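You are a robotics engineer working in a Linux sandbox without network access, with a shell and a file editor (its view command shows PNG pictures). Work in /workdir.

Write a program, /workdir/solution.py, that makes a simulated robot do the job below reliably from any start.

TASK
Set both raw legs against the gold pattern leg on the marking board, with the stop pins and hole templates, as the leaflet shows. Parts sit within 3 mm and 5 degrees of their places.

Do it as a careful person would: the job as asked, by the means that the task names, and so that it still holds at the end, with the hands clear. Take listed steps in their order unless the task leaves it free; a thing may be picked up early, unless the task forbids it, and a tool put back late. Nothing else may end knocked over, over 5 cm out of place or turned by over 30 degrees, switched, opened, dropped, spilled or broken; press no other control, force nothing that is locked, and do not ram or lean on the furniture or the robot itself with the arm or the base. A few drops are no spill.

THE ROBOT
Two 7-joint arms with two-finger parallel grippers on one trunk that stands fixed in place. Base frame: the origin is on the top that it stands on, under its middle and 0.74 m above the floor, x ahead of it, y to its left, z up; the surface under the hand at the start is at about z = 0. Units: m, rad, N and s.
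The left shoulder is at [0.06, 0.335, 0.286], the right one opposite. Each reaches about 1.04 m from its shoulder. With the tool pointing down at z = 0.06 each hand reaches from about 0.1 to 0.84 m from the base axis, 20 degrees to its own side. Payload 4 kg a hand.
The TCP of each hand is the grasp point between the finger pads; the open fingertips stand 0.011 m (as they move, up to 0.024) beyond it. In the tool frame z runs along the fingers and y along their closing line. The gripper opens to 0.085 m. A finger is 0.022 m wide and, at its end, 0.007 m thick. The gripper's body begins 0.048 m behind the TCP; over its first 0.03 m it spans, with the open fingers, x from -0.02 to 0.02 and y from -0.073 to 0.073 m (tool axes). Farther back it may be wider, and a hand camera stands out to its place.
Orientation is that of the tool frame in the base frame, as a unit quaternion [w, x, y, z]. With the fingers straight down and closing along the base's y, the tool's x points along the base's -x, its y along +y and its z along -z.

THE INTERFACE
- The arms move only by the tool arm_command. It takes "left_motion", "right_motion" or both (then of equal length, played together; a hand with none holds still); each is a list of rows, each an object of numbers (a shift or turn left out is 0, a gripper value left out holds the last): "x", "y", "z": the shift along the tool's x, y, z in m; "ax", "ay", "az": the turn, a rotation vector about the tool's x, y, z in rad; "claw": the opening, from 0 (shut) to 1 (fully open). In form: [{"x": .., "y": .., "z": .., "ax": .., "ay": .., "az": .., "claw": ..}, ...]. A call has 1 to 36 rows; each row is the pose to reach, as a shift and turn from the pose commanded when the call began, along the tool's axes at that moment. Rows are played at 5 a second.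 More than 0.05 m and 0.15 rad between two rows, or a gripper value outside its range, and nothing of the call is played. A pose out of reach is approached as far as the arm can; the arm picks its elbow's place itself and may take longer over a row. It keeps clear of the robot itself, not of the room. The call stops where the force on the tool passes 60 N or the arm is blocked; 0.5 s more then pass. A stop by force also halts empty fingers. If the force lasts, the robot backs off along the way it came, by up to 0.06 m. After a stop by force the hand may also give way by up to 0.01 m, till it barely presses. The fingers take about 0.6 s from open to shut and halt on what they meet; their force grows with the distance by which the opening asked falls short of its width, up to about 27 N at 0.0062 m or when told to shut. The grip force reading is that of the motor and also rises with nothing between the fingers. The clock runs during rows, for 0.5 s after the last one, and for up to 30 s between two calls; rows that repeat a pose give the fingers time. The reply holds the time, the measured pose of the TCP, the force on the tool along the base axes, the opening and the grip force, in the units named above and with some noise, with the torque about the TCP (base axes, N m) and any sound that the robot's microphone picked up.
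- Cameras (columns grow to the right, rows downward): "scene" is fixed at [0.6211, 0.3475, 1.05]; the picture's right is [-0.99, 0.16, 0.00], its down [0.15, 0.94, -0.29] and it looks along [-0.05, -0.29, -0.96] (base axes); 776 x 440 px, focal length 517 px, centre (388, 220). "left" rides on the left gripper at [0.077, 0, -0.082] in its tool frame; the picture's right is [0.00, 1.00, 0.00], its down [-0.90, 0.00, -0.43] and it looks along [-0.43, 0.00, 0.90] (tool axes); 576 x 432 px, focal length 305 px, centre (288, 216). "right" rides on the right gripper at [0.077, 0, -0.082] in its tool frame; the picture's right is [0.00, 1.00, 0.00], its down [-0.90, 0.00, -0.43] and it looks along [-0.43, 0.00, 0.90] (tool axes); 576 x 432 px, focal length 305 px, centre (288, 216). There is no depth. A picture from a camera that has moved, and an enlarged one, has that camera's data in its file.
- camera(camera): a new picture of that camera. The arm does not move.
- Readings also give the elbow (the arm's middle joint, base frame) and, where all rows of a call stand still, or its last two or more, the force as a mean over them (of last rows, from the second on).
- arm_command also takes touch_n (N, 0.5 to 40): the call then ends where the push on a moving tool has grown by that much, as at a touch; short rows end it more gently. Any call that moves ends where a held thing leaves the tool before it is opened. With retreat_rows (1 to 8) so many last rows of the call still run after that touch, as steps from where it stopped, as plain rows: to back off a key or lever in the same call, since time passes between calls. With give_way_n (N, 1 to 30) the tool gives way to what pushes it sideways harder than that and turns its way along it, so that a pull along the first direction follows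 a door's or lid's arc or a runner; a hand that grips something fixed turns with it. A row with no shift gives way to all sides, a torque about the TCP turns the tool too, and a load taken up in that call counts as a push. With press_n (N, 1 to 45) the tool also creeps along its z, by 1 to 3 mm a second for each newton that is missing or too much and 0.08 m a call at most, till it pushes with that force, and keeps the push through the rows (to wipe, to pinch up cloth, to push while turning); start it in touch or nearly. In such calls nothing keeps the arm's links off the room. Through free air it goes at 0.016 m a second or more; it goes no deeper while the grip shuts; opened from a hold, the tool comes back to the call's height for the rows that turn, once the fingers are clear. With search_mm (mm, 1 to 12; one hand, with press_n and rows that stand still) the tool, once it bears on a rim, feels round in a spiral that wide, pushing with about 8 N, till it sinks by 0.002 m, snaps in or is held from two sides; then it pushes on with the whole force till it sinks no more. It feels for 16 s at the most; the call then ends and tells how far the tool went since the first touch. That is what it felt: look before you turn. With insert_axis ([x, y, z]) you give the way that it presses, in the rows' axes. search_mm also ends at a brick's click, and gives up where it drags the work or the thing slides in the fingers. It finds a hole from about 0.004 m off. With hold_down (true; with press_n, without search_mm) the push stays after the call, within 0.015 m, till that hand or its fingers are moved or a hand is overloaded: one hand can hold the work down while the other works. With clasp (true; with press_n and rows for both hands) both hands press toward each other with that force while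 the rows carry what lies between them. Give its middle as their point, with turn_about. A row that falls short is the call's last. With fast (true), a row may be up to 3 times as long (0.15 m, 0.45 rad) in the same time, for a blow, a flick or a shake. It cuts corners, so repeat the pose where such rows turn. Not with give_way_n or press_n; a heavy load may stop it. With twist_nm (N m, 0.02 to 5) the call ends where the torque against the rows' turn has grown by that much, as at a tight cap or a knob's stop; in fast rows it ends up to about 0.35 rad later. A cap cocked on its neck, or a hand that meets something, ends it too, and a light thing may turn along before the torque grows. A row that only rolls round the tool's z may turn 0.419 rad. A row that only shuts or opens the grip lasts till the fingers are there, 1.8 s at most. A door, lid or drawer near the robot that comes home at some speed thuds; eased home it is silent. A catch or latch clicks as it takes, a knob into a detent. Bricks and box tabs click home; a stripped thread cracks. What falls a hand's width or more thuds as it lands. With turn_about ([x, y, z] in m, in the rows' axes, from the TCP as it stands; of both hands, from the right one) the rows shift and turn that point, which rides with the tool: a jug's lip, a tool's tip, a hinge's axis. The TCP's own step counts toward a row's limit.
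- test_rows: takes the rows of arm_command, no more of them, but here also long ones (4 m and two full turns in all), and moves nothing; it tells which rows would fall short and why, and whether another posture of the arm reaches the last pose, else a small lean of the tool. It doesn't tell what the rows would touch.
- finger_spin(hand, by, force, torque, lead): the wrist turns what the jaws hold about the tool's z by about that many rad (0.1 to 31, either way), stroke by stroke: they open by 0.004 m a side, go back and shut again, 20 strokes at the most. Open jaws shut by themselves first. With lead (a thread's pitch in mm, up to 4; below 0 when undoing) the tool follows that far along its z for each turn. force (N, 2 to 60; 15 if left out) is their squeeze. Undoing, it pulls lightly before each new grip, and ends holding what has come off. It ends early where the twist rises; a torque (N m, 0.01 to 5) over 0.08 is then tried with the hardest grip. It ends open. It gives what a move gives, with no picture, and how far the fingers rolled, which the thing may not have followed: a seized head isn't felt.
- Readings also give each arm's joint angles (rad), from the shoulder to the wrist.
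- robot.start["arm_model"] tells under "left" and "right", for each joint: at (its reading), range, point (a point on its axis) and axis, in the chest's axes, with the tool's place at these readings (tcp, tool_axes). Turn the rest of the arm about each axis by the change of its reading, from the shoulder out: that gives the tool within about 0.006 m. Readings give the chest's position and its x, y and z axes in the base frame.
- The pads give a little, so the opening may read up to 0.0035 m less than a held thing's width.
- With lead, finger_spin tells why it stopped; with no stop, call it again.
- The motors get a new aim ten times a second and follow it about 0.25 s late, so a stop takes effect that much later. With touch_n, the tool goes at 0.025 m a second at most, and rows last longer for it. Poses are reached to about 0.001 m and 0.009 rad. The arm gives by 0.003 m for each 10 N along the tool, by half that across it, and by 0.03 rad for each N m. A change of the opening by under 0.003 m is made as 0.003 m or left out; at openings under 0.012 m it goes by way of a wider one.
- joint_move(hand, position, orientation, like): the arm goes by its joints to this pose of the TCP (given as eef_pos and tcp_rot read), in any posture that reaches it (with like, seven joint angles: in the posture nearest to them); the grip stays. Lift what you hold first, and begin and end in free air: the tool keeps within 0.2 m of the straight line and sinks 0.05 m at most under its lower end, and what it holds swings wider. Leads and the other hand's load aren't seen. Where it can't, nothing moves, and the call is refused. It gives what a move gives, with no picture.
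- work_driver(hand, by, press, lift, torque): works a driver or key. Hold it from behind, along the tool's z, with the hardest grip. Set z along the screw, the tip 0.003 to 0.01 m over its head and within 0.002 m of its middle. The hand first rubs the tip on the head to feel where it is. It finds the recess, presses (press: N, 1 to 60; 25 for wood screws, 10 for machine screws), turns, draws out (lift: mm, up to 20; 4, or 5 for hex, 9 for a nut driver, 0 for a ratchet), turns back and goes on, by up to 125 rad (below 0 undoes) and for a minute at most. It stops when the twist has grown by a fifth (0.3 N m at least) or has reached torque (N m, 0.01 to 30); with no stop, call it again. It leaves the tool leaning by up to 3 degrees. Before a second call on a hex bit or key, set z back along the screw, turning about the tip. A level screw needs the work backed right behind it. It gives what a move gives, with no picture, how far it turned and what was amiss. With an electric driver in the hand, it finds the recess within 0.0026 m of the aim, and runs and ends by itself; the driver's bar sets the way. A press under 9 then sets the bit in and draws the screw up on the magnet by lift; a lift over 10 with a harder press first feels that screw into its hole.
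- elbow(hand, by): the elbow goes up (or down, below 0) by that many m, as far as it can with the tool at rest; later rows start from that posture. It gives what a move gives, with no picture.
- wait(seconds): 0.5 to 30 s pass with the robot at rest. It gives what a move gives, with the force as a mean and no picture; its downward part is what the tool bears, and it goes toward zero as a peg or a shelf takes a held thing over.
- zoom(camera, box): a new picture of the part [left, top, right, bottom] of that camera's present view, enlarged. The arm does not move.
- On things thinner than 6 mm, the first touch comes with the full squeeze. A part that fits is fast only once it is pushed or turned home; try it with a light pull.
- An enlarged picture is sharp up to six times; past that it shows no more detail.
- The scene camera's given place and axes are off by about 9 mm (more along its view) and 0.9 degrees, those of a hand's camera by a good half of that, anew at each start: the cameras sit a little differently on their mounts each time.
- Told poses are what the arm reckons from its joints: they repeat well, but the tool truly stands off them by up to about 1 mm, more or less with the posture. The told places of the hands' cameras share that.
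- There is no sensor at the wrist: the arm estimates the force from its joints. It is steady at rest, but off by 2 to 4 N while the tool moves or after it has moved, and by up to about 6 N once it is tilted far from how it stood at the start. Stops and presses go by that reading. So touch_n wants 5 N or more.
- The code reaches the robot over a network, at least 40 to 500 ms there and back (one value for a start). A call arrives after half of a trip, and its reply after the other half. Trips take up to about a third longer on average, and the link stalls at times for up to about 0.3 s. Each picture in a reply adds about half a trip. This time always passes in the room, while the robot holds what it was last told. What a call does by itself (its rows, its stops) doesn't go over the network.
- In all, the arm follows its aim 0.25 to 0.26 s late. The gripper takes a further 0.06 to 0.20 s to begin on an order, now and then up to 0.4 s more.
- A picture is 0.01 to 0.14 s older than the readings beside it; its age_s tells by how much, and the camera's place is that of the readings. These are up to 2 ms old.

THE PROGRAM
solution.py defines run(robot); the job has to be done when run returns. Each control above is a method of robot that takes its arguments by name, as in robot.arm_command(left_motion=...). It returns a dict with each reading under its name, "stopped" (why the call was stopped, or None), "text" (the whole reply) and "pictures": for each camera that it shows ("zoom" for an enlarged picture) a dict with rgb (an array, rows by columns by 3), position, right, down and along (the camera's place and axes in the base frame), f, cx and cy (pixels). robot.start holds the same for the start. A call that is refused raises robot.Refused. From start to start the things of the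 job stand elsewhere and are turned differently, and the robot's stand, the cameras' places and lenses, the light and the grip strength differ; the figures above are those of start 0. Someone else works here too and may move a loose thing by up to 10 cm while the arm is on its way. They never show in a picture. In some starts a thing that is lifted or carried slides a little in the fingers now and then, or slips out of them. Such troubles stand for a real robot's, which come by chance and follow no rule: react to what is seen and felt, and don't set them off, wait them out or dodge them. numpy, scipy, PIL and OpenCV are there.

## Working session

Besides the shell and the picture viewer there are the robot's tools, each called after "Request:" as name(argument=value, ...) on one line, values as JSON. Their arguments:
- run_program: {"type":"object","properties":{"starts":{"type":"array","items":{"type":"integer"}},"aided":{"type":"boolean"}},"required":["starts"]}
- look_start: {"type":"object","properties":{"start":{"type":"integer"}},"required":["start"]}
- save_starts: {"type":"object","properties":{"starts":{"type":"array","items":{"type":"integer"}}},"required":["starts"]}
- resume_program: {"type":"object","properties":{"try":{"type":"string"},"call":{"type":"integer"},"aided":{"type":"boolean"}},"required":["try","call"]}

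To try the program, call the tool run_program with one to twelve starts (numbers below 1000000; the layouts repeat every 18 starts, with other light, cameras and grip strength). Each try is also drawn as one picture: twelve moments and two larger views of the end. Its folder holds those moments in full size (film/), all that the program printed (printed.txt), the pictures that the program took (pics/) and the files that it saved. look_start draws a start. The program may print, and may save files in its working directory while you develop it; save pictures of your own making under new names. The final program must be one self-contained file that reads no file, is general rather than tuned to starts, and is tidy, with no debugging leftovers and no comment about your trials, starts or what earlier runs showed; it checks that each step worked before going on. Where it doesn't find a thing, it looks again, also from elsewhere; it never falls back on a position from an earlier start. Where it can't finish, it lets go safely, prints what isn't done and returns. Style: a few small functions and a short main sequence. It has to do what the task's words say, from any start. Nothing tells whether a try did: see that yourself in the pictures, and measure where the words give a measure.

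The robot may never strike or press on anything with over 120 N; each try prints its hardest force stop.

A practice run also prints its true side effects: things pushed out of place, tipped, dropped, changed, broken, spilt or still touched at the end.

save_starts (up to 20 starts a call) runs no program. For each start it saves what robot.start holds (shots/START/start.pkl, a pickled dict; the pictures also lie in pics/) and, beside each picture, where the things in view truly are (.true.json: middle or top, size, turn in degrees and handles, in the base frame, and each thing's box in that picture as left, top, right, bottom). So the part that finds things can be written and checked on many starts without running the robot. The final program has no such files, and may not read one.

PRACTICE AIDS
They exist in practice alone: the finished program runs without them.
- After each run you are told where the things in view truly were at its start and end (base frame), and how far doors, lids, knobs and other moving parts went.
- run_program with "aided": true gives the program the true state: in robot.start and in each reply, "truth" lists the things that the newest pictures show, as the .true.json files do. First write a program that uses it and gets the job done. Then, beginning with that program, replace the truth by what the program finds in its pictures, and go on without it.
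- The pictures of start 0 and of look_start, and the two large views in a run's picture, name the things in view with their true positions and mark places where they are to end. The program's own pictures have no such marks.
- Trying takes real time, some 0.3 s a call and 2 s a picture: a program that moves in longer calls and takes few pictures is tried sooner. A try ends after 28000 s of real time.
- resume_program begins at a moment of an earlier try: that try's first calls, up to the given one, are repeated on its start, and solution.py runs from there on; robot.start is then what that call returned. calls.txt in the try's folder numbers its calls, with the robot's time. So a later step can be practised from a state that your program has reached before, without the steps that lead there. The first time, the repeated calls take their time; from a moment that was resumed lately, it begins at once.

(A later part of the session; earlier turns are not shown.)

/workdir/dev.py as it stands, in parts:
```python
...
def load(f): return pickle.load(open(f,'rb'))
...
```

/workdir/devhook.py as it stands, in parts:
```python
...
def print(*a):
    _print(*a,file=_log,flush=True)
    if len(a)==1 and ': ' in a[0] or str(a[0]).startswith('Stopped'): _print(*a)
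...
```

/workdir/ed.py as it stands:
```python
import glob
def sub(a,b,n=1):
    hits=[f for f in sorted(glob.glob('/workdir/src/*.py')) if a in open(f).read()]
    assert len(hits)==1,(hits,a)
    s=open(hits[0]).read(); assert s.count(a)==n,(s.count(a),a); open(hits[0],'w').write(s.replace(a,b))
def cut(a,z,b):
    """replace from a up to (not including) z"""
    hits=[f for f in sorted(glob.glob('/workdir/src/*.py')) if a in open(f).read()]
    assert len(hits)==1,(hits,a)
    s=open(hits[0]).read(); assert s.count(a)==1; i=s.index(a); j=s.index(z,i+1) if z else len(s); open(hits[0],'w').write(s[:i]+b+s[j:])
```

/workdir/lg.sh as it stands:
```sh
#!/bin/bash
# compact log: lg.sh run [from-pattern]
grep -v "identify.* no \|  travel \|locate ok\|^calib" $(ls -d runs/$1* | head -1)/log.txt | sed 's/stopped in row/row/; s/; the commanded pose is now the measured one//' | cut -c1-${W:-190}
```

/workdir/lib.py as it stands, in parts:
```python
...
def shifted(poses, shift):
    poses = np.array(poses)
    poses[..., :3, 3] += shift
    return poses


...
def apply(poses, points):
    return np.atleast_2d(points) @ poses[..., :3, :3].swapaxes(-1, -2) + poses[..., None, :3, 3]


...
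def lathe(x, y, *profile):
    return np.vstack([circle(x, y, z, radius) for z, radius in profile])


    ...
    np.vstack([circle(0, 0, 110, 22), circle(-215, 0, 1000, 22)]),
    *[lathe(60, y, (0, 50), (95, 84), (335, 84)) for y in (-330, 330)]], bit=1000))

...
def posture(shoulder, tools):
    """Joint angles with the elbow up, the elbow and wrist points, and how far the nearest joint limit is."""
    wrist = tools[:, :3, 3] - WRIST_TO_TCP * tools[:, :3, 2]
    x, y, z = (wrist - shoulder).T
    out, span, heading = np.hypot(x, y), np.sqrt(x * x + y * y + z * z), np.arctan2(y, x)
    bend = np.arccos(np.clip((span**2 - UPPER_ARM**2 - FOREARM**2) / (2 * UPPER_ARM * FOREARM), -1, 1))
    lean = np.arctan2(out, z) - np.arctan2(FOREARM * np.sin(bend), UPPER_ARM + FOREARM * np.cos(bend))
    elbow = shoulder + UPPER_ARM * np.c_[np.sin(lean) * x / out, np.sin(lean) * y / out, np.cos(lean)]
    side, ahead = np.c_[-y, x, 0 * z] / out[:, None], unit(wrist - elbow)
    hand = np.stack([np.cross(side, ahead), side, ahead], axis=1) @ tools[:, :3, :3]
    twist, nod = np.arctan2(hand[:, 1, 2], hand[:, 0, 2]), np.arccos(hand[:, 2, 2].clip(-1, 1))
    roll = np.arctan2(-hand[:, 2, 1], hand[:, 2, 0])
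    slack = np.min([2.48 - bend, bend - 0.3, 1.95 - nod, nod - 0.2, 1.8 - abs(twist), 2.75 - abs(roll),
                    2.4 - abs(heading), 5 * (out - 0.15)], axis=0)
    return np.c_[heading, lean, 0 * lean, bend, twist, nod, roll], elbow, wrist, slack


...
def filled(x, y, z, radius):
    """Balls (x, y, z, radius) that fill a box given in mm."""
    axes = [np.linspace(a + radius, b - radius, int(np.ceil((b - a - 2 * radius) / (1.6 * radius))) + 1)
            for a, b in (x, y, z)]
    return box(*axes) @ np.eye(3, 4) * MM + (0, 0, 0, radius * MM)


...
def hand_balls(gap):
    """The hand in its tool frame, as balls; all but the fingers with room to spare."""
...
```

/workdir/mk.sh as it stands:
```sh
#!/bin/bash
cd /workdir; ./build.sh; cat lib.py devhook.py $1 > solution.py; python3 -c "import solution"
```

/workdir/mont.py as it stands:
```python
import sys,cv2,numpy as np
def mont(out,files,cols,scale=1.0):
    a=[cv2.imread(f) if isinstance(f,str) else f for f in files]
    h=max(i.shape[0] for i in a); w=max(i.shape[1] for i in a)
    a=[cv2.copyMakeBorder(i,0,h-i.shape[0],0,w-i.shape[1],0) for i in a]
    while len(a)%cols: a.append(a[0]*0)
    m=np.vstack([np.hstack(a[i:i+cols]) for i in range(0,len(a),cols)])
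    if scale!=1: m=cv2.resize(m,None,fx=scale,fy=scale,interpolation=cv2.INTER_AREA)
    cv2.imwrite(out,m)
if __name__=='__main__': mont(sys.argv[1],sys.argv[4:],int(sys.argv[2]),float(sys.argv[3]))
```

```bash
cd /workdir && cat > t8.py <<'E'
from dev import *
out=load('runs/025_start12/out.pk')
C=np.array([.06,-.33,0])
for side,az,gap,yaw,z,lean,T,row,why,short in out:
    if 'body' not in why or row==1: continue
    d=np.array([np.cos(np.radians(az)),np.sin(np.radians(az)),0]); T=shifted(T,d*short)
    hb=hand_balls(gap); b=apply(T,hb[:,:3]); dist=np.hypot(b[:,0]-.06,b[:,1]+.33)-hb[:,3]; dist[b[:,2]>0.37]=9
    nf=len(hb)-sum(len(x) for x in [filled((-28, 28), (-45, 45), (-110, -46), 28), filled((-46, 46), (-46, 46), (-265, -85), 46),filled((-54, 54), (-54, 54), (-364, -230), 54), filled((30, 92), (-54, 54), (-188, -130), 29),filled((55, 105), (-25, 25), (-135, -73), 25)])
    g={'pad':hb[:,3]<0.008,'link':(hb[:,3]>0.008)&(hb[:,3]<0.021),'body':np.isin(hb[:,3].round(3),(0.028,0.046,0.054)),'cam':np.isin(hb[:,3].round(3),(0.029,0.025))}
    print(side,az,gap,yaw,z,lean,'tcp %.0f'%(norm((T[:3,3]-C)[:2])*1000),' '.join('%s %.0f(z%.0f)'%(k,dist[m].min()*1000,1000*b[m][dist[m].argmin(),2]) for k,m in g.items()))
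E
python3 t8.py | grep -v "^right -70 0.026\|^right 70 0.026\|^left 60 0.026"
```

```text
left 60 0.052 0 0.03 0 tcp 107 pad 100(z44) link 96(z110) body 53(z340) cam 137(z189)
left 60 0.052 0 0.03 15 tcp 83 pad 74(z16) link 86(z59) body 71(z157) cam 152(z168)
left 60 0.052 0 0.03 30 tcp 58 pad 49(z19) link 70(z56) body 69(z94) cam 151(z75)
left 60 0.052 0 0.03 45 tcp 59 pad 48(z23) link 76(z51) body 85(z82) cam 160(z43)
left 60 0.052 0 0.17 30 tcp 69 pad 58(z159) link 80(z196) body 79(z234) cam 162(z215)
left 60 0.052 0 0.17 45 tcp 71 pad 58(z163) link 87(z191) body 96(z222) cam 172(z183)
left 60 0.052 90 0.03 0 tcp 122 pad 82(z47) link 45(z110) body 68(z340) cam 85(z189)
left 60 0.052 90 0.03 15 tcp 102 pad 64(z43) link 42(z101) body 77(z106) cam 104(z190)
left 60 0.052 90 0.03 30 tcp 94 pad 57(z30) link 54(z109) body 88(z103) cam 134(z180)
left 60 0.052 90 0.03 45 tcp 92 pad 56(z39) link 66(z84) body 104(z94) cam 155(z99)
left 60 0.052 90 0.17 30 tcp 94 pad 57(z170) link 54(z249) body 88(z243) cam 134(z320)
left 60 0.052 90 0.17 45 tcp 91 pad 55(z179) link 65(z224) body 103(z234) cam 154(z239)
left 60 0.052 180 0.03 0 tcp 151 pad 143(z44) link 138(z110) body 97(z340) cam 46(z140)
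left 60 0.052 180 0.03 15 tcp 120 pad 109(z16) link 120(z59) body 108(z157) cam 43(z145)
left 60 0.052 180 0.03 30 tcp 87 pad 74(z19) link 96(z56) body 97(z94) cam 42(z155)
left 60 0.052 180 0.03 45 tcp 60 pad 49(z23) link 77(z51) body 86(z82) cam 48(z156)
left 60 0.052 180 0.17 45 tcp 71 pad 58(z163) link 87(z191) body 96(z222) cam 59(z296)
left 60 0.052 270 0.03 0 tcp 122 pad 82(z47) link 45(z110) body 68(z340) cam 85(z189)
left 60 0.052 270 0.03 15 tcp 102 pad 64(z43) link 42(z101) body 77(z106) cam 104(z190)
left 60 0.052 270 0.03 30 tcp 93 pad 56(z30) link 53(z109) body 87(z103) cam 133(z180)
left 60 0.052 270 0.03 45 tcp 91 pad 55(z39) link 65(z84) body 103(z94) cam 154(z99)
left 60 0.052 270 0.17 30 tcp 94 pad 57(z170) link 54(z249) body 88(z243) cam 134(z320)
left 60 0.052 270 0.17 45 tcp 91 pad 55(z179) link 65(z224) body 103(z234) cam 154(z239)
right 0 0.052 0 0.03 45 tcp 66 pad 54(z23) link 83(z51) body 92(z82) cam 167(z43)
right 0 0.052 0 0.17 15 tcp 84 pad 75(z156) link 87(z199) body 72(z297) cam 153(z308)
right 0 0.052 0 0.17 30 tcp 73 pad 62(z159) link 83(z196) body 83(z234) cam 166(z215)
right 0 0.052 0 0.17 45 tcp 75 pad 61(z163) link 91(z191) body 100(z222) cam 176(z183)
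right 0 0.052 90 0.03 30 tcp 99 pad 62(z30) link 59(z109) body 93(z103) cam 139(z180)
right 0 0.052 90 0.03 45 tcp 96 pad 60(z39) link 70(z84) body 108(z94) cam 159(z99)
right 0 0.052 90 0.17 15 tcp 101 pad 63(z183) link 41(z241) body 76(z246) cam 103(z330)
right 0 0.052 90 0.17 30 tcp 99 pad 62(z170) link 59(z249) body 93(z243) cam 139(z320)
right 0 0.052 90 0.17 45 tcp 96 pad 60(z179) link 70(z224) body 108(z234) cam 159(z239)
right 0 0.052 270 0.03 30 tcp 100 pad 63(z30) link 60(z109) body 94(z103) cam 140(z180)
right 0 0.052 270 0.03 45 tcp 97 pad 61(z39) link 71(z84) body 109(z94) cam 160(z99)
right 0 0.052 270 0.17 15 tcp 102 pad 64(z183) link 42(z241) body 77(z246) cam 104(z330)
right 0 0.052 270 0.17 30 tcp 99 pad 62(z170) link 59(z249) body 93(z243) cam 139(z320)
right 0 0.052 270 0.17 45 tcp 96 pad 60(z179) link 70(z224) body 108(z234) cam 159(z239)
right 0 0.026 0 0.03 45 tcp 69 pad 49(z21) link 79(z49) body 95(z82) cam 170(z43)
right 0 0.026 0 0.17 15 tcp 83 pad 69(z153) link 80(z196) body 71(z297) cam 152(z308)
right 0 0.026 0 0.17 30 tcp 78 pad 60(z157) link 82(z193) body 88(z234) cam 171(z215)
right 0 0.026 0 0.17 45 tcp 82 pad 61(z161) link 91(z189) body 107(z222) cam 183(z183)
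right 0 0.026 90 0.03 45 tcp 90 pad 61(z28) link 71(z111) body 102(z94) cam 153(z99)
right 0 0.026 90 0.17 15 tcp 99 pad 73(z177) link 39(z241) body 74(z246) cam 101(z330)
right 0 0.026 90 0.17 30 tcp 89 pad 61(z161) link 49(z249) body 83(z243) cam 129(z320)
right 0 0.026 90 0.17 45 tcp 89 pad 60(z168) link 70(z251) body 101(z234) cam 152(z239)
right 0 0.026 270 0.03 45 tcp 90 pad 61(z28) link 71(z111) body 102(z94) cam 153(z99)
right 0 0.026 270 0.17 15 tcp 99 pad 73(z177) link 39(z241) body 74(z246) cam 101(z330)
right 0 0.026 270 0.17 30 tcp 90 pad 62(z161) link 50(z249) body 84(z243) cam 130(z320)
right 0 0.026 270 0.17 45 tcp 89 pad 60(z168) link 70(z251) body 101(z234) cam 152(z239)
right -70 0.052 0 0.03 45 tcp 66 pad 54(z23) link 83(z51) body 92(z82) cam 167(z43)
right -70 0.052 0 0.17 15 tcp 84 pad 75(z156) link 87(z199) body 72(z297) cam 153(z308)
right -70 0.052 0 0.17 30 tcp 73 pad 62(z159) link 83(z196) body 83(z234) cam 166(z215)
right -70 0.052 0 0.17 45 tcp 75 pad 61(z163) link 91(z191) body 100(z222) cam 176(z183)
right -70 0.052 90 0.03 30 tcp 100 pad 63(z30) link 60(z109) body 94(z103) cam 140(z180)
right -70 0.052 90 0.03 45 tcp 97 pad 61(z39) link 71(z84) body 109(z94) cam 160(z99)
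right -70 0.052 90 0.17 15 tcp 102 pad 64(z183) link 42(z241) body 77(z246) cam 104(z330)
right -70 0.052 90 0.17 30 tcp 99 pad 62(z170) link 59(z249) body 93(z243) cam 139(z320)
right -70 0.052 90 0.17 45 tcp 96 pad 60(z179) link 70(z224) body 108(z234) cam 159(z239)
right -70 0.052 270 0.03 30 tcp 99 pad 62(z30) link 59(z109) body 93(z103) cam 139(z180)
right -70 0.052 270 0.03 45 tcp 96 pad 60(z39) link 70(z84) body 108(z94) cam 159(z99)
right -70 0.052 270 0.17 15 tcp 102 pad 64(z183) link 42(z241) body 77(z246) cam 104(z330)
right -70 0.052 270 0.17 30 tcp 99 pad 62(z170) link 59(z249) body 93(z243) cam 139(z320)
right -70 0.052 270 0.17 45 tcp 96 pad 60(z179) link 70(z224) body 108(z234) cam 159(z239)
right 70 0.052 0 0.03 45 tcp 60 pad 49(z23) link 77(z51) body 86(z82) cam 161(z43)
right 70 0.052 0 0.17 15 tcp 84 pad 75(z156) link 87(z199) body 72(z297) cam 153(z308)
right 70 0.052 0 0.17 30 tcp 68 pad 57(z159) link 79(z196) body 78(z234) cam 161(z215)
right 70 0.052 0 0.17 45 tcp 71 pad 58(z163) link 87(z191) body 96(z222) cam 172(z183)
right 70 0.052 90 0.03 30 tcp 94 pad 57(z30) link 54(z109) body 88(z103) cam 134(z180)
right 70 0.052 90 0.03 45 tcp 91 pad 55(z39) link 65(z84) body 103(z94) cam 154(z99)
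right 70 0.052 90 0.17 15 tcp 101 pad 63(z183) link 41(z241) body 76(z246) cam 103(z330)
right 70 0.052 90 0.17 30 tcp 94 pad 57(z170) link 54(z249) body 88(z243) cam 134(z320)
right 70 0.052 90 0.17 45 tcp 91 pad 55(z179) link 65(z224) body 103(z234) cam 154(z239)
right 70 0.052 270 0.03 30 tcp 94 pad 57(z30) link 54(z109) body 88(z103) cam 134(z180)
right 70 0.052 270 0.03 45 tcp 91 pad 55(z39) link 65(z84) body 103(z94) cam 154(z99)
right 70 0.052 270 0.17 15 tcp 102 pad 64(z183) link 42(z241) body 77(z246) cam 104(z330)
right 70 0.052 270 0.17 30 tcp 94 pad 57(z170) link 54(z249) body 88(z243) cam 134(z320)
right 70 0.052 270 0.17 45 tcp 91 pad 55(z179) link 65(z224) body 103(z234) cam 154(z239)
```

```bash
cd /workdir && python3 - <<'E'
from ed import *
sub('''lathe(60, y, (0, 50), (95, 84), (335, 84))''','''lathe(60, y, (0, 57), (335, 57))''')
sub('''    slack = np.min([2.48 - bend, bend - 0.3, 1.95 - nod, nod - 0.2, 1.8 - abs(twist), 2.75 - abs(roll),
                    2.4 - abs(heading), 5 * (out - 0.15)], axis=0)
''','''    palm_to_shoulders = norm((abs(tools[:, :3, 3] - 0.095 * tools[:, :3, 2]) - abs(shoulder))[:, :2], axis=1)
    slack = np.min([2.48 - bend, bend - 0.3, 1.95 - nod, nod - 0.2, 1.8 - abs(twist), 2.75 - abs(roll),
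                    2.4 - abs(heading), 5 * (out - 0.15), 20 * (palm_to_shoulders - 0.115)], axis=0)
''')
sub('how far the nearest joint limit is','how far the nearest limit is')
E
./mk.sh none.py; export OMP_NUM_THREADS=1; (python3 tplan.py 0 3 7 11 > v/t1.txt & python3 tplan.py 12 15 17 4 > v/t2.txt; wait); cat v/t1.txt v/t2.txt
```

```text
== layout 0 [0.556 0.005]
   gold pattern leg     direct left  cost 3.7 tilt 0/0 w16 way (12, 47, 19) t 0.1 
   left raw leg         detour right cost 29.8 tilt 60/60 w16 way (19, 51, 22) t 0.8 DRAG 19
   left raw leg         direct left  cost 6.5 tilt 0/0 w16 way (34, 47, 38) t 0.5 
   far raw leg          detour left  cost 38.1 tilt 60/60 w16 way (30, 71, 65) t 1.3 DRAG 200
   far raw leg          direct right cost 5.2 tilt 15/15 w16 way (9, 47, 19) t 0.1 
   left stop pin        direct left  cost 3.5 tilt 0/0 w16 way (18, 63, 32) t 0.6 
   far stop pin         direct right cost 3.8 tilt 0/0 w16 way (22, 63, 45) t 0.8 
   near hole template   direct right cost 4.0 tilt 0/0 w42 way (14, 53, 17) t 0.1 
   right hole template  direct right cost 4.6 tilt 15/15 w42 way (21, 53, 34) t 0.3 
== layout 3 [ 0.354 -0.114]
   gold pattern leg     direct right cost 4.2 tilt 0/0 w16 way (20, 47, 32) t 0.1 
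   left raw leg         direct right cost 5.3 tilt 15/15 w16 way (12, 47, 23) t 0.1 
   left stop pin        direct left  cost 3.4 tilt 0/0 w16 way (18, 59, 38) t 0.7 
   far stop pin         direct left  cost 4.3 tilt 30/30 w16 way (21, 37, 27) t 0.3 
   near hole template   direct right cost 6.5 tilt 15/15 w42 way (51, 53, 109) t 1.5 
   right hole template  direct right cost 6.9 tilt 45/45 w42 way (19, 54, 53) t 0.3 
== layout 7 [ 0.303 -0.028]
   gold pattern leg     direct right cost 4.2 tilt 0/0 w16 way (29, 47, 40) t 0.3 
   left raw leg         direct right cost 5.5 tilt 15/15 w16 way (21, 47, 31) t 0.2 
   far raw leg          direct left  cost 7.1 tilt 0/0 w16 way (31, 46, 39) t 0.4 
   left stop pin        direct left  cost 3.6 tilt 15/15 w16 way (18, 62, 38) t 0.6 
   far stop pin         direct left  cost 4.0 tilt 15/15 w16 way (22, 62, 39) t 0.4 
   near hole template   direct right cost 6.0 tilt 15/15 w42 way (55, 53, 82) t 1.4 
   right hole template  detour right cost 21.9 tilt 30/30 w18 way (19, 31, 32) t 1.2 
   right hole template  direct right cost 4.6 tilt 0/0 w42 way (18, 54, 42) t 0.2 
== layout 11 [ 0.283 -0.24 ]
   gold pattern leg     direct right cost 4.3 tilt 15/15 w16 way (17, 46, 34) t 0.1 
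   left raw leg         direct left  cost 6.3 tilt 0/0 w16 way (33, 47, 35) t 0.8 
   far raw leg          direct right cost 7.2 tilt 15/15 w16 way (35, 47, 48) t 0.3 
   left stop pin        direct left  cost 4.5 tilt 30/30 w16 way (19, 37, 35) t 0.6 
   far stop pin         direct left  cost 5.1 tilt 30/30 w16 way (32, 62, 45) t 0.3 
   near hole template   detour right cost 20.5 tilt 15/15 w42 way (31, 56, 56) t 2.4 
   near hole template   direct left  cost 4.0 tilt 0/0 w42 way (17, 54, 29) t 0.2 
   right hole template  direct right cost 6.2 tilt 30/30 w42 way (41, 54, 71) t 0.8 
== layout 12 [0.351 0.016]
   gold pattern leg     direct left  cost 3.7 tilt 0/0 w16 way (12, 47, 20) t 0.2 
   left raw leg         direct left  cost 5.7 tilt 15/15 w16 way (36, 47, 42) t 0.8 
   far raw leg          direct left  cost 7.2 tilt 15/15 w16 way (30, 47, 48) t 0.2 
   left stop pin        direct right cost 3.7 tilt 15/15 w16 way (17, 62, 32) t 0.9 
   far stop pin         direct left  cost 3.8 tilt 0/0 w16 way (24, 63, 41) t 0.5 
   near hole template   direct left  cost 6.7 tilt 30/30 w42 way (24, 54, 44) t 0.9 
   right hole template  detour left  cost 21.8 tilt 30/30 w42 way (40, 31, 52) t 1.0 
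   right hole template  direct right cost 4.6 tilt 0/0 w42 way (23, 53, 39) t 0.3 
== layout 15 [ 0.344 -0.243]
   gold pattern leg     direct right cost 4.0 tilt 15/15 w16 way (20, 47, 32) t 0.1 
   left raw leg         direct left  cost 5.2 tilt 15/15 w16 way (11, 47, 20) t 0.2 
   far raw leg          direct right cost 6.8 tilt 15/15 w16 way (32, 47, 44) t 0.4 
   left stop pin        direct left  cost 4.5 tilt 30/30 w16 way (24, 59, 39) t 0.5 
   far stop pin         detour left  cost 31.3 tilt 0/0 w16 way (31, 51, 44) t 3.3 
   far stop pin         direct left  cost 8.0 tilt 45/45 w16 way (32, 43, 36) t 0.2 
   near hole template   detour right cost 21.7 tilt 0/0 w42 way (36, 53, 63) t 3.1 
   near hole template   direct left  cost 4.5 tilt 0/0 w42 way (17, 53, 33) t 0.2 
   right hole template  direct right cost 5.2 tilt 0/0 w42 way (31, 53, 52) t 0.6 
== layout 17 [ 0.362 -0.195]
   gold pattern leg     direct right cost 4.2 tilt 0/0 w16 way (22, 47, 36) t 0.3 
   left raw leg         direct right cost 5.3 tilt 15/15 w16 way (23, 47, 30) t 0.2 
   far raw leg          direct left  cost 6.9 tilt 0/0 w16 way (22, 46, 34) t 0.2 
   left stop pin        direct right cost 3.7 tilt 15/15 w16 way (23, 37, 41) t 0.5 
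   far stop pin         direct right cost 8.6 tilt 45/45 w16 way (35, 38, 55) t 0.6 
   near hole template   detour right cost 19.7 tilt 15/15 w42 way (10, 31, 9) t 5.6 
   near hole template   detour left  cost 19.6 tilt 15/15 w18 way (25, 56, 33) t 5.7 
   near hole template   direct left  cost 3.6 tilt 0/0 w42 way (15, 53, 21) t 0.2 
   right hole template  direct right cost 5.7 tilt 15/15 w42 way (34, 53, 55) t 0.3 
== layout 4 [ 0.346 -0.158]
   gold pattern leg     direct right cost 4.3 tilt 0/0 w16 way (21, 47, 35) t 0.1 
   left raw leg         direct left  cost 5.7 tilt 15/15 w16 way (26, 47, 35) t 0.3 
   far raw leg          direct left  cost 6.2 tilt 15/15 w16 way (22, 47, 38) t 0.3 
   left stop pin        direct left  cost 3.7 tilt 15/15 w16 way (20, 37, 35) t 0.5 
   far stop pin         direct left  cost 3.7 tilt 15/15 w16 way (21, 62, 34) t 0.3 
   near hole template   detour right cost 20.2 tilt 15/15 w42 way (18, 31, 14) t 6.3 
   near hole template   direct left  cost 5.6 tilt 30/30 w42 way (30, 54, 42) t 1.2 
   right hole template  detour right cost 22.0 tilt 30/30 w42 way (11, 31, 16) t 0.9 
   right hole template  direct right cost 5.6 tilt 0/0 w42 way (34, 53, 60) t 0.7 
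```

```bash
cd /workdir && export OMP_NUM_THREADS=1; (python3 ti.py 021_start0,019_start0,021_start5 leg > v/t1.txt &  python3 ti.py 021_start12,021_start15,019_start9 "o" > v/t2.txt; wait); grep -v " true was OK  \|none/none was no" v/t1.txt | grep -v "gold.* true" ; grep -v " true was OK  \|none/none was no" v/t2.txt
```

```text
021_start0 25 raw leg MISS was no    tilt 0 t 1.6
021_start0 44 raw leg none/none was OK FALSE   tilt [] t 1.8
019_start0 25 raw leg MISS was no    tilt 0 t 1.7
019_start0 45 raw leg FALSE was OK  raw leg [ 956.6 -105.7   88.9] yaw -127.2 tilt 0.0 q 0.55 tilt 0 t 2.0
021_start5 13 gold pattern leg MISS was no    tilt 0 t 1.5
021_start5 14 raw leg MISS was no    tilt 0 t 1.6
021_start5 15 raw leg MISS was no    tilt 0 t 1.5
021_start5 25 gold pattern leg MISS was no    tilt 0 t 1.6
021_start5 27 raw leg MISS was no    tilt 0 t 1.6
021_start5 111 raw leg MISS was no    tilt 0 t 2.1
{'true': 38, 'none/none': 7, 'MISS': 8, 'FALSE': 1}
021_start12 13 gold pattern leg MISS was no    tilt 0 t 1.7
021_start12 15 stop pin FALSE was OK FALSE stop pin [508.2 173.2   8. ] yaw 70.2 tilt 90.0 q 0.45 tilt [] t 0.6
021_start12 21 hole template MISS was no    tilt 0 t 2.1
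021_start12 31 stop pin MISS was no    tilt 0 t 0.6
021_start12 45 hole template MISS was no    tilt 0 t 2.2
021_start12 69 pin block FALSE was OK  pin block [ 278.9 -227.6   11. ] yaw -90.2 tilt 0.0 q 0.65 tilt [] t 0.9
021_start12 214 hole template none/none was OK FALSE   tilt [] t 2.7
021_start15 18 stop pin MISS was no    tilt 90 t 0.5
021_start15 25 stop pin MISS was OK    tilt 90 t 0.6
021_start15 26 stop pin FALSE was OK FALSE stop pin [ 218.8 -453.5    8. ] yaw -0.3 tilt 90.0 q 0.48 tilt 0 t 0.6
021_start15 51 pin block MISS was no    tilt 0 t 0.8
{'MISS': 7, 'FALSE': 3, 'none/none': 93, 'true': 40}
```

Request:
run_program(starts=[18,23,2,3], aided=true)

```text
start 18: the program ran to its end; ended at 949 s after 600 calls; force stops 0; side effects: none; picture: runs/026_start18/film.png
truly, at the start (base frame, m): gold pattern leg middle [0.347, -0.12, 0.089], turned 76.0 degrees; raw leg middle [0.805, -0.06, 0.089], turned 178.0 degrees; stop pin middle [0.444, 0.151, 0.028], turned -88.0 degrees; hole template middle [0.368, 0.289, 0.011], turned 71.0 degrees; raw leg middle [0.965, -0.093, 0.089], turned -127.0 degrees; stop pin middle [0.332, 0.189, 0.028], turned 48.0 degrees; hole template middle [0.204, 0.074, 0.011], turned -106.0 degrees; leaflet middle [0.589, -0.311, 0.133], turned 178.0 degrees; pin block middle [0.32, 0.07, 0.011], turned 180.0 degrees
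truly, at the end (base frame, m): gold pattern leg middle [0.51, 0.05, 0.105], turned 90.0 degrees; raw leg middle [0.607, 0.05, 0.105], turned 0.0 degrees; stop pin middle [0.635, -0.007, 0.03], turned -84.0 degrees; hole template middle [0.558, 0.087, 0.033], turned 89.0 degrees; raw leg middle [0.51, -0.046, 0.105], turned -180.0 degrees; stop pin middle [0.567, -0.075, 0.03], turned 51.0 degrees; hole template middle [0.473, 0.002, 0.033], turned 0.0 degrees
Trying again: the raw leg does not sit in the fingers as it should
Trying again: the hole template is not where it was

start 23: the program ran to its end; ended at 1050 s after 604 calls; force stops 0; side effects: none; picture: runs/026_start23/film.png
truly, at the start (base frame, m): gold pattern leg middle [0.278, -0.124, 0.089], turned -22.0 degrees; raw leg middle [0.76, 0.017, 0.089], turned -84.0 degrees; stop pin middle [0.468, 0.156, 0.028], turned -106.0 degrees; hole template middle [0.118, -0.045, 0.011], turned -76.0 degrees; raw leg middle [0.887, -0.171, 0.089], turned -132.0 degrees; stop pin middle [0.331, 0.188, 0.028], turned 89.0 degrees; hole template middle [0.146, 0.072, 0.011], turned 147.0 degrees; leaflet middle [0.563, -0.319, 0.133], turned -176.0 degrees; pin block middle [0.27, 0.02, 0.011], turned 180.0 degrees
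truly, at the end (base frame, m): gold pattern leg middle [0.46, 0.0, 0.105], turned 90.0 degrees; raw leg middle [0.557, 0.0, 0.105], turned 0.0 degrees; stop pin middle [0.585, -0.057, 0.03], turned -106.0 degrees; hole template middle [0.423, -0.049, 0.033], turned 0.0 degrees; raw leg middle [0.46, -0.097, 0.105], turned -180.0 degrees; stop pin middle [0.517, -0.125, 0.03], turned 89.0 degrees; hole template middle [0.508, 0.037, 0.033], turned 90.0 degrees; leaflet middle [0.563, -0.319, 0.133], turned -176.0 degrees
Trying again: the arm did not get there
Trying again: the raw leg does not sit in the fingers as it should

start 2: the program ran to its end; ended at 1214 s after 675 calls; force stops 0; side effects: none; picture: runs/026_start2/film.png
truly, at the start (base frame, m): gold pattern leg middle [0.425, -0.398, 0.089], turned -138.0 degrees; raw leg middle [0.415, -0.005, 0.089], turned -145.0 degrees; stop pin middle [0.18, -0.426, 0.028], turned -127.0 degrees; raw leg middle [0.265, 0.247, 0.089], turned 74.0 degrees; stop pin middle [0.369, -0.53, 0.028], turned 33.0 degrees; hole template middle [0.416, -0.517, 0.011], turned 36.0 degrees; leaflet middle [0.609, -0.179, 0.133], turned -89.0 degrees
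truly, at the end (base frame, m): gold pattern leg middle [0.25, -0.241, 0.105], turned -180.0 degrees; raw leg middle [0.249, -0.145, 0.105], turned 90.0 degrees; stop pin middle [0.307, -0.115, 0.03], turned -142.0 degrees; hole template middle [0.298, -0.277, 0.033], turned 90.0 degrees; raw leg middle [0.346, -0.24, 0.105], turned -90.0 degrees; stop pin middle [0.375, -0.183, 0.03], turned 31.0 degrees; hole template middle [0.213, -0.193, 0.033], turned 179.0 degrees
Trying again: there is no free way
Trying again: the raw leg is not where it was
Trying again: there is no free way

start 3: the program ran to its end; ended at 1008 s after 564 calls; force stops 0; side effects: none; picture: runs/026_start3/film.png
truly, at the start (base frame, m): gold pattern leg middle [0.411, -0.384, 0.089], turned -86.0 degrees; raw leg middle [0.199, 0.149, 0.089], turned 107.0 degrees; stop pin middle [0.194, -0.216, 0.028], turned -51.0 degrees; hole template middle [0.177, -0.359, 0.011], turned 99.0 degrees; stop pin middle [0.258, -0.432, 0.028], turned -59.0 degrees; hole template middle [0.273, -0.494, 0.011], turned 52.0 degrees; leaflet middle [0.61, -0.088, 0.133], turned -103.0 degrees; pin block middle [0.28, -0.33, 0.011], turned -90.0 degrees
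truly, at the end (base frame, m): gold pattern leg middle [0.299, -0.14, 0.105], turned 180.0 degrees; raw leg middle [0.299, -0.043, 0.105], turned 90.0 degrees; stop pin middle [0.357, -0.015, 0.03], turned -54.0 degrees; hole template middle [0.347, -0.176, 0.033], turned 90.0 degrees; raw leg middle [0.396, -0.139, 0.105], turned -91.0 degrees; stop pin middle [0.425, -0.083, 0.03], turned -74.0 degrees; hole template middle [0.263, -0.092, 0.033], turned -180.0 degrees
Trying again: the raw leg is not where it was
Trying again: the stop pin slipped out of the fingers
```

```bash
cd /workdir && ls runs/026_start18 | grep -v "^p[0-9]"; for r in 026_start18 026_start23; do echo "== $r"; W=210 ./lg.sh $r | grep -v "^SEAT.*YES\|identify.*TRUE" | awk '/CHOOSE (left|far) raw/{p=1} /CHOOSE left stop/{p=0} p'; done
```

```text
calls.txt
film
film.png
fits.pk
log.txt
pics
printed.txt
solution.py
== 026_start18
CHOOSE left raw leg detour to raw leg [533.4 220.2  88.9] yaw -172.9 tilt 0.0 right raw leg [803.8 -59.2  88.9] yaw 178.1 tilt 0.0 cost 29.5 tilt 60/60 w16 cpu 0.8
      SWING off #192 [0.001 0.004] [-0.56 -0.01 -0.    1.6   0.21  1.27 -0.54] [-0.204, -0.023, 0.349, 1.604, 0.22, 1.274, -0.548]
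      #196 [ 310.2 -329.9  435.9] F [-0.1, 0.3, -1.5] gap 26.4 
      #206 [809.6 -21.2 165.1] F [-1.8, 1.5, -0.1] gap 26.4 
      #209 [825.1 -21.8 156.4] F [-1.2, 1.9, -0.4] gap 26.4 
      #210 [840.7 -22.9 147.8] F [-2.0, 2.4, -1.8] gap 26.4 
      #211 [840.6 -21.8 148.1] F [-1.4, 4.4, -1.0] gap 16.0 
    lifted [822.8 -30.1 179.5] drag 20 F [0.1, 2.5, -9.8]
  !! sight_in the raw leg does not sit in the fingers as it should p72:0.00
  !! put the raw leg does not sit in the fingers as it should p72:0.00
Trying again: the raw leg does not sit in the fingers as it should
      #217 [563.7 265.9 169.2] F [-1.8, 2.4, -10.2] gap 16.0 
      #220 [822.3 -28.7 158.9] F [-0.3, 2.8, -5.9] gap 16.0 
      #221 [822.3 -29.6 148. ] F [0.8, 1.6, -3.2] gap 16.0 STOP row 7 (right hand): the force on the tool changed by as much as was asked; the commanded pose now lies on the row's line, as far along as the tool
      #222 [822.2 -29.4 147.9] F [-0.2, 2.7, -1.6] gap 25.7 
CHOOSE left raw leg detour to raw leg [678.5 275.8  88.9] yaw -118.6 tilt 0.0 left raw leg [784.7 -67.3  88.9] yaw 176.3 tilt 0.0 cost 28.8 tilt 45/45 w16 cpu 1.7
      #250 [649.1 -44.2 320.6] F [-2.9, -0.4, -2.1] gap 25.7 
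      #262 [800.1 -27.4 172.9] F [-0.6, -1.7, -0.9] gap 25.7 
      #265 [824.4 -29.7 148.3] F [-2.3, -2.5, -0.2] gap 25.7 
      #266 [824.8 -29.9 149.7] F [-2.1, -4.1, 1.3] gap 16.0 
    lifted [787.8 -13.3 180.3] drag 40 F [0.2, -2.0, -8.3]
    sight load [-0.9  0.4 -3.7] mm [-0.6  0.6  0. ] deg board [0. 0. 0.] mm [0. 0. 0.] deg to go [  0.6  -0.7 -16.5] mm [ 0.8 -0.5  0.2] deg p83:0.71 [TRUE err [-2. -2.  1.] y-119 t5]
      #272 [660.9 324.8 162. ] F [-2.6, -4.0, -9.3] gap 16.0 
    sight load [ 1.   0.2 -1. ] mm [-0.2 -0.   0.2] deg board [0. 0. 0.] mm [0. 0. 0.] deg to go [-1.1  0.3 -7.4] mm [ 0.4  0.  -0.1] deg p85:0.73 [TRUE err [-1. -2. -1.] y-119 t6]
      #275 [660.3 323.7 159.5] F [-0.6, -3.5, -8.6] gap 16.0 
      #276 [660.7 324.3 159.1] F [0.4, -3.2, -4.4] gap 16.0 
      #277 [659.6 323.4 149.6] F [-1.8, -3.5, -4.9] gap 16.0 
      #278 [659.6 323.3 149.6] F [-1.1, -4.5, -1.1] gap 25.7 
CHOOSE left raw leg direct left raw leg [678.4 272.7  88.9] yaw -119.4 tilt 0.0 cost 5.9 tilt 0/0 w16 cpu 0.3
      #295 [626.9 240.9 320. ] F [-0.2, 1.9, 0.2] gap 25.7 
      #300 [658.5 323.2 205.5] F [-1.2, 0.3, 1.1] gap 25.7 
      #303 [658.3 323.4 187.7] F [-2.5, -1.4, 0.7] gap 25.7 
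      #304 [659.  323.3 170.2] F [-1.7, -2.3, 0.3] gap 25.7 
      #305 [659.2 323.2 170.4] F [-0.7, -2.3, 0.4] gap 16.0 
    lifted [658.9 323.2 202. ] drag 0 F [-0.4, -0.8, -7.3]
    sight load [-1.3 -1.6 -1.8] mm [-0.7  0.2 -0.2] deg board [-0.1  3.3  0.2] mm [-0.1 -0.   0.2] deg to go [ -7.   -3.1 -29. ] mm [ 0.3 -0.3  0.1] deg p96:0.60 [TRUE err [-2.  1. -2.] y0 t1]
      #312 [575.4  13.4 205.8] F [0.0, -1.6, -7.9] gap 16.0 
    sight load [-0.3  0.3  0.2] mm [0.  0.3 0.1] deg board [-0.2  2.9 -0. ] mm [-0.3 -0.   0.2] deg to go [ -2.8  -3.5 -18.2] mm [-0.1 -0.4 -0. ] deg p98:0.86 [TRUE err [-1.  1. -1.] y0 t0]
      #315 [575.4  13.2 199.8] F [-0.7, -1.9, -7.9] gap 16.0 
      #316 [572.   11.5 199.8] F [-0.1, -3.0, -7.9] gap 16.0 
      #317 [571.7  10.5 186.6] F [-1.3, -3.5, -0.7] gap 16.0 
      #318 [571.7  10.5 186.5] F [-0.2, -2.8, 0.6] gap 25.7 
CHOOSE far raw leg detour to raw leg [614.8 228.7  88.9] yaw -177.0 tilt 0.0 left raw leg [964.1 -94.9  88.9] yaw -127.0 tilt 0.0 cost 38.3 tilt 60/60 w16 cpu 1.1
      #341 [ 60.1 579.7 436.4] F [-2.0, -1.2, 0.4] gap 25.7 
      #354 [929.5 -14.9 165.1] F [0.4, 0.5, 0.2] gap 25.7 
      #357 [953.4 -33.1 147.3] F [0.9, -1.1, -0.7] gap 25.7 
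      #358 [953.3 -33.3 147.3] F [0.2, -1.1, 0.2] gap 16.0 
      SHORT #359 [0.008 0.01 ] j [0.138, 1.169, -0.197, 0.908, -1.143, 0.295, -1.627] model [-0.21  1.15  0.    0.91 -1.38  0.39 -1.55] time: 604.6 left_eef_pos: [0.9191, 0.0295, 0.1474] left_tcp_rot: [0.471, 0
      SHORT #360 [0.008 0.012] j [-0.115, 1.103, -0.513, 1.157, -1.253, 0.18, -1.239] model [-0.12  1.04  0.    1.17 -1.67  0.46 -1.17] time: 609.0 left_eef_pos: [0.8864, 0.0961, 0.1629] left_tcp_rot: [0.479, 0
    lifted [859.8 144.4 180.2] drag 200 F [-1.0, -0.4, -8.6]
    sight load [ 0.2 -0.2  1.4] mm [-0.3 -0.2 -0. ] deg board [0. 0. 0.] mm [ 0.  0. -0.] deg to go [  0.6   0.6 -23.5] mm [ 0.3  0.2 -0. ] deg p107:0.79 [TRUE err [-0.  1.  1.] y-177 t0]
      #367 [653.6 274.7 153.9] F [0.7, 2.9, -7.1] gap 16.0 
    sight load [-0.8 -0.3 -0. ] mm [-0.   0.1 -0.1] deg board [0. 0. 0.] mm [ 0.  0. -0.] deg to go [ 0.5  0.1 -7.9] mm [-0.1 -0.3  0. ] deg p109:0.81 [TRUE err [-0.  1.  1.] y-177 t0]
      #370 [652.8 275.4 149. ] F [0.9, 2.5, -7.2] gap 16.0 
      #371 [653.1 274.8 149.8] F [0.2, 3.1, -6.9] gap 16.0 
      #372 [653.9 274.9 147.3] F [0.2, 2.4, 3.7] gap 16.0 
      #373 [653.4 275.5 147.3] F [-0.2, 2.6, 0.8] gap 26.4 
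CHOOSE far raw leg direct left raw leg [615.3 226.8  88.9] yaw -176.8 tilt 0.0 cost 6.0 tilt 15/15 w16 cpu 0.9
      #392 [535.  152.1 320.4] F [-2.6, -1.4, 0.0] gap 26.4 
      #398 [654.7 247.  201.7] F [-0.8, -3.0, 1.1] gap 26.4 
      #401 [654.5 251.3 184.5] F [-0.4, -3.1, 0.3] gap 26.4 
      #402 [655.1 256.9 168.1] F [-1.1, -2.8, -0.5] gap 26.4 
      #403 [655.1 256.9 168.2] F [-0.6, -2.5, -0.6] gap 16.0 
    lifted [654.6 256.5 199.1] drag 0 F [-1.0, -2.5, -8.8]
    sight load [-0.4 -1.8 -2. ] mm [-0.6  0.  -0.2] deg board [0.5 2.1 0.6] mm [-0.3 -0.   0.2] deg to go [  8.2  11.8 -28.3] mm [ 0.4 -0.2  0. ] deg p122:0.62 [TRUE err [-1. -2. -2.] y-180 t0]
      #409 [546.9 -21.  204.3] F [0.6, -2.9, -8.6] gap 16.0 
    sight load [ 0.7 -0.1  0.3] mm [-0.  -0.   0.1] deg board [0.8 2.  0.2] mm [-0.2 -0.1  0.2] deg to go [  3.9   3.5 -18.1] mm [ 0.  -0.2  0.1] deg p124:0.62 [TRUE err [-0. -2. -2.] y-180 t1]
      #412 [546.2 -21.6 198.7] F [-0.6, -2.0, -8.4] gap 16.0 
      #413 [550.4 -18.9 198.9] F [-1.4, -3.6, -8.3] gap 16.0 
      #414 [549.3 -18.5 184.4] F [-0.8, -4.9, -2.7] gap 16.0 
      #415 [549.3 -17.4 183. ] F [-1.4, -2.7, 2.9] gap 25.7 
== 026_start23
CHOOSE left raw leg direct left raw leg [759.1  18.2  88.9] yaw -82.8 tilt 0.0 cost 9.0 tilt 15/15 w16 cpu 0.2
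      #181 [613.   -4.7 320.5] F [-1.1, -1.3, 0.2] gap 25.5 
      #186 [714.7  55.4 206.5] F [-2.4, 3.0, 2.5] gap 25.5 
      #189 [715.9  51.2 189. ] F [0.1, 0.8, 2.6] gap 25.5 
      #190 [716.   46.6 172.1] F [-1.6, -1.0, 1.3] gap 25.5 
      #191 [716.2  46.6 172.5] F [-0.1, -1.0, 1.8] gap 16.0 
    lifted [715.7  46.7 203.9] drag 0 F [0.9, 0.7, -7.5]
    sight load [-5.6 -1.1 -2.6] mm [-0.7  2.   0.3] deg board [1.4 1.2 0.5] mm [-0.2 -0.   0.5] deg to go [ -0.9  -4.6 -27.4] mm [ 0.6 -1.9  0.2] deg p69:0.85 [TRUE err [-1.  1. -0.] y0 t2]
      #197 [526.8 -36.7 207.7] F [-0.5, 1.7, -7.6] gap 16.0 
    sight load [-1.7  0.1 -0.4] mm [0.  0.8 0.1] deg board [1.5 1.4 0.4] mm [-0.1 -0.   0.4] deg to go [ -2.4  -4.1 -17.5] mm [-0.3 -0.8 -0.1] deg p71:0.84 [TRUE err [-1.  1. -0.] y0 t1]
      #200 [525.2 -36.2 202. ] F [-0.8, 2.6, -8.2] gap 16.0 
      #201 [522.4 -39.3 202.7] F [0.1, 3.1, -8.6] gap 16.0 
      #202 [521.7 -39.5 189.1] F [-2.3, -0.7, -0.6] gap 16.0 
      #203 [521.7 -39.4 189. ] F [-1.8, 0.9, 0.5] gap 25.5 
CHOOSE far raw leg detour to raw leg [756.4 189.1  88.9] yaw -68.0 tilt 0.0 left raw leg [ 886.6 -169.9   88.9] yaw -131.6 tilt 0.0 cost 41.2 tilt 45/45 w16 cpu 0.8
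      #211 [ 703.6 -107.2  321. ] F [-0.9, -0.9, -0.3] gap 25.5 
      #216 [852.  -84.7 153.4] F [-0.8, 0.6, -0.4] gap 25.5 
      #219 [ 869.8 -101.4  128.2] F [0.6, -1.1, 0.9] gap 25.5 
      #220 [ 869.6 -101.6  128.5] F [-0.5, -1.3, 1.7] gap 16.0 
      SHORT #221 [0.007 0.013] j [0.319, 1.08, -0.232, 0.956, -0.15, 0.386, 0.496] model [-0.41  1.05  0.    0.98 -0.59  0.42  0.78] time: 390.1 left_eef_pos: [0.8173, -0.0739, 0.13] left_tcp_rot: [0.134, 0.865
    lifted [781.2 -53.9 165.9] drag 100 F [-1.1, 1.0, -7.6]
      SHORT #225 [0.013 0.04 ] j [0.948, 0.789, 0.799, 1.784, 0.246, 0.148, -1.121] model [-0.46  0.69  0.    1.75  1.39  0.56 -2.03] time: 404.0 left_eef_pos: [0.69, 0.204, 0.1635] left_tcp_rot: [-0.059, 0.901
  !! travel the arm did not get there 
  !! put the arm did not get there 
Trying again: the arm did not get there
      #227 [690.1 203.5 162.5] F [-1.2, -0.3, 16.2] gap 24.4 
      SHORT #228 [0.021 0.039] j [0.586, 0.918, -0.072, 1.267, 1.103, 0.66, -1.597] model [-0.62  0.88  0.    1.29  1.06  0.61 -1.6 ] time: 411.9 left_eef_pos: [0.7532, 0.0223, 0.1416] left_tcp_rot: [-0.033, 0.
  !! travel the raw leg slipped out of the fingers 
      #229 [754.1  21.9 140.8] F [-1.2, 0.5, -1.4] gap 25.5 
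CHOOSE far raw leg detour to raw leg [ 271.1 -104.8   88.9] yaw -78.0 tilt 0.0 left raw leg [803.2  -9.2  88.9] yaw -79.2 tilt 0.0 cost 23.3 tilt 30/30 w16 cpu 0.9
      #249 [647.6  -2.1 320.4] F [-1.2, 0.8, 1.1] gap 25.5 
      #256 [737.9  19.  178.9] F [-1.9, 0.2, -1.3] gap 25.5 
      #259 [755.6  22.5 150.1] F [-3.4, 1.7, 1.1] gap 25.5 
      #260 [755.4  21.6 150.1] F [-1.7, -0.9, 1.3] gap 16.0 
    lifted [755.4  22.5 181.6] drag 0 F [-1.9, 1.3, -7.8]
  !! sight_in the raw leg does not sit in the fingers as it should p90:0.14
  !! put the raw leg does not sit in the fingers as it should p90:0.14
Trying again: the raw leg does not sit in the fingers as it should
      #268 [222.  -74.7 172.8] F [0.4, 0.4, -9.9] gap 16.0 
      #272 [754.7  21.  162. ] F [-1.2, 0.7, -1.7] gap 16.0 STOP row 10 (left hand): the force on the tool changed by as much as was asked; the commanded pose now lies on the row's line, as far along as the too
      #273 [754.7  21.  162. ] F [-1.2, 1.6, -0.1] gap 25.5 
CHOOSE far raw leg detour to raw leg [675.  179.8  88.9] yaw -107.6 tilt 0.0 left raw leg [802.3 -11.3  88.9] yaw -79.9 tilt 0.0 cost 25.0 tilt 30/30 w16 cpu 1.2
      #308 [ 60.4 580.2 435.6] F [1.0, 1.0, 2.2] gap 25.5 
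      #320 [737.1  18.4 179.1] F [0.1, 0.6, 1.6] gap 25.5 
      #323 [754.4  20.7 149.5] F [-0.9, -1.2, 0.4] gap 25.5 
      #324 [754.3  20.9 149.7] F [-1.8, -0.4, 1.1] gap 16.0 
    lifted [754.5  21.8 181.7] drag 0 F [-2.6, 0.5, -6.4]
    sight load [-2.8  1.8 -2.1] mm [0.8 1.4 0.5] deg board [0. 0. 0.] mm [ 0.  0. -0.] deg to go [  2.4  -0.7 -20.5] mm [-0.4 -1.2 -0.6] deg p103:0.89 [TRUE err [-1.  1. -1.] y-107 t1]
      #331 [645.6 231.8 158.1] F [-0.8, -0.6, -6.8] gap 16.0 
    sight load [-0.3  0.5 -0. ] mm [0.2 0.3 0.2] deg board [0. 0. 0.] mm [ 0.  0. -0.] deg to go [ 1.2 -1.1 -7.6] mm [-0.3 -0.3  0.4] deg p105:0.87 [TRUE err [ 0.  0. -0.] y-108 t0]
      #334 [646.  230.4 153.5] F [-1.8, -1.2, -7.2] gap 16.0 
      #335 [645.3 231.9 153.4] F [-1.5, -1.0, -7.9] gap 16.0 
      #336 [646.7 231.2 149.8] F [0.5, -1.1, -0.7] gap 16.0 
      #337 [645.5 231.8 149.8] F [-1.2, 0.4, -0.7] gap 25.5 
CHOOSE far raw leg direct left raw leg [675.2 179.8  88.9] yaw -107.8 tilt 0.0 cost 6.5 tilt 0/0 w16 cpu 0.3
      #356 [572.1 142.9 320.6] F [-0.5, -0.1, 1.0] gap 25.5 
      #361 [655.  228.5 205.1] F [-1.8, 0.1, 2.2] gap 25.5 
      #364 [655.2 228.4 170.7] F [-0.3, 1.0, 0.8] gap 25.5 
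      #365 [655.2 228.2 170.9] F [-0.7, 0.2, 1.0] gap 16.0 
    lifted [655.  228.9 201.9] drag 0 F [0.5, 0.4, -6.4]
    sight load [ 1.2  3.6 -2.2] mm [ 1.3 -0.6  0.4] deg board [1.7 1.  0.8] mm [-0.  -0.3  0.5] deg to go [  7.5   4.9 -28.5] mm [-1.2  0.3 -0.1] deg p118:0.91 [TRUE err [-0.  1. -1.] y-180 t1]
      #371 [497.2 -65.6 205.8] F [1.0, 1.2, -7.0] gap 16.0 
    sight load [ 0.3 -0.2  0.6] mm [ 0.1 -0.  -0.2] deg board [1.8 0.9 0.7] mm [-0.1 -0.2  0.5] deg to go [  2.9   2.1 -17.2] mm [-0.8 -0.   0.4] deg p120:0.90 [TRUE err [ 0.  1. -0.] y180 t1]
      #374 [495.4 -64.1 201.1] F [1.9, 2.0, -7.0] gap 16.0 
      #375 [499.  -62.1 199.7] F [1.1, 0.5, -6.9] gap 16.0 
      #376 [499.9 -61.5 187.1] F [0.2, -0.8, -0.2] gap 16.0 
      #377 [499.9 -61.4 187.1] F [-0.6, -0.5, 1.2] gap 25.5 
```

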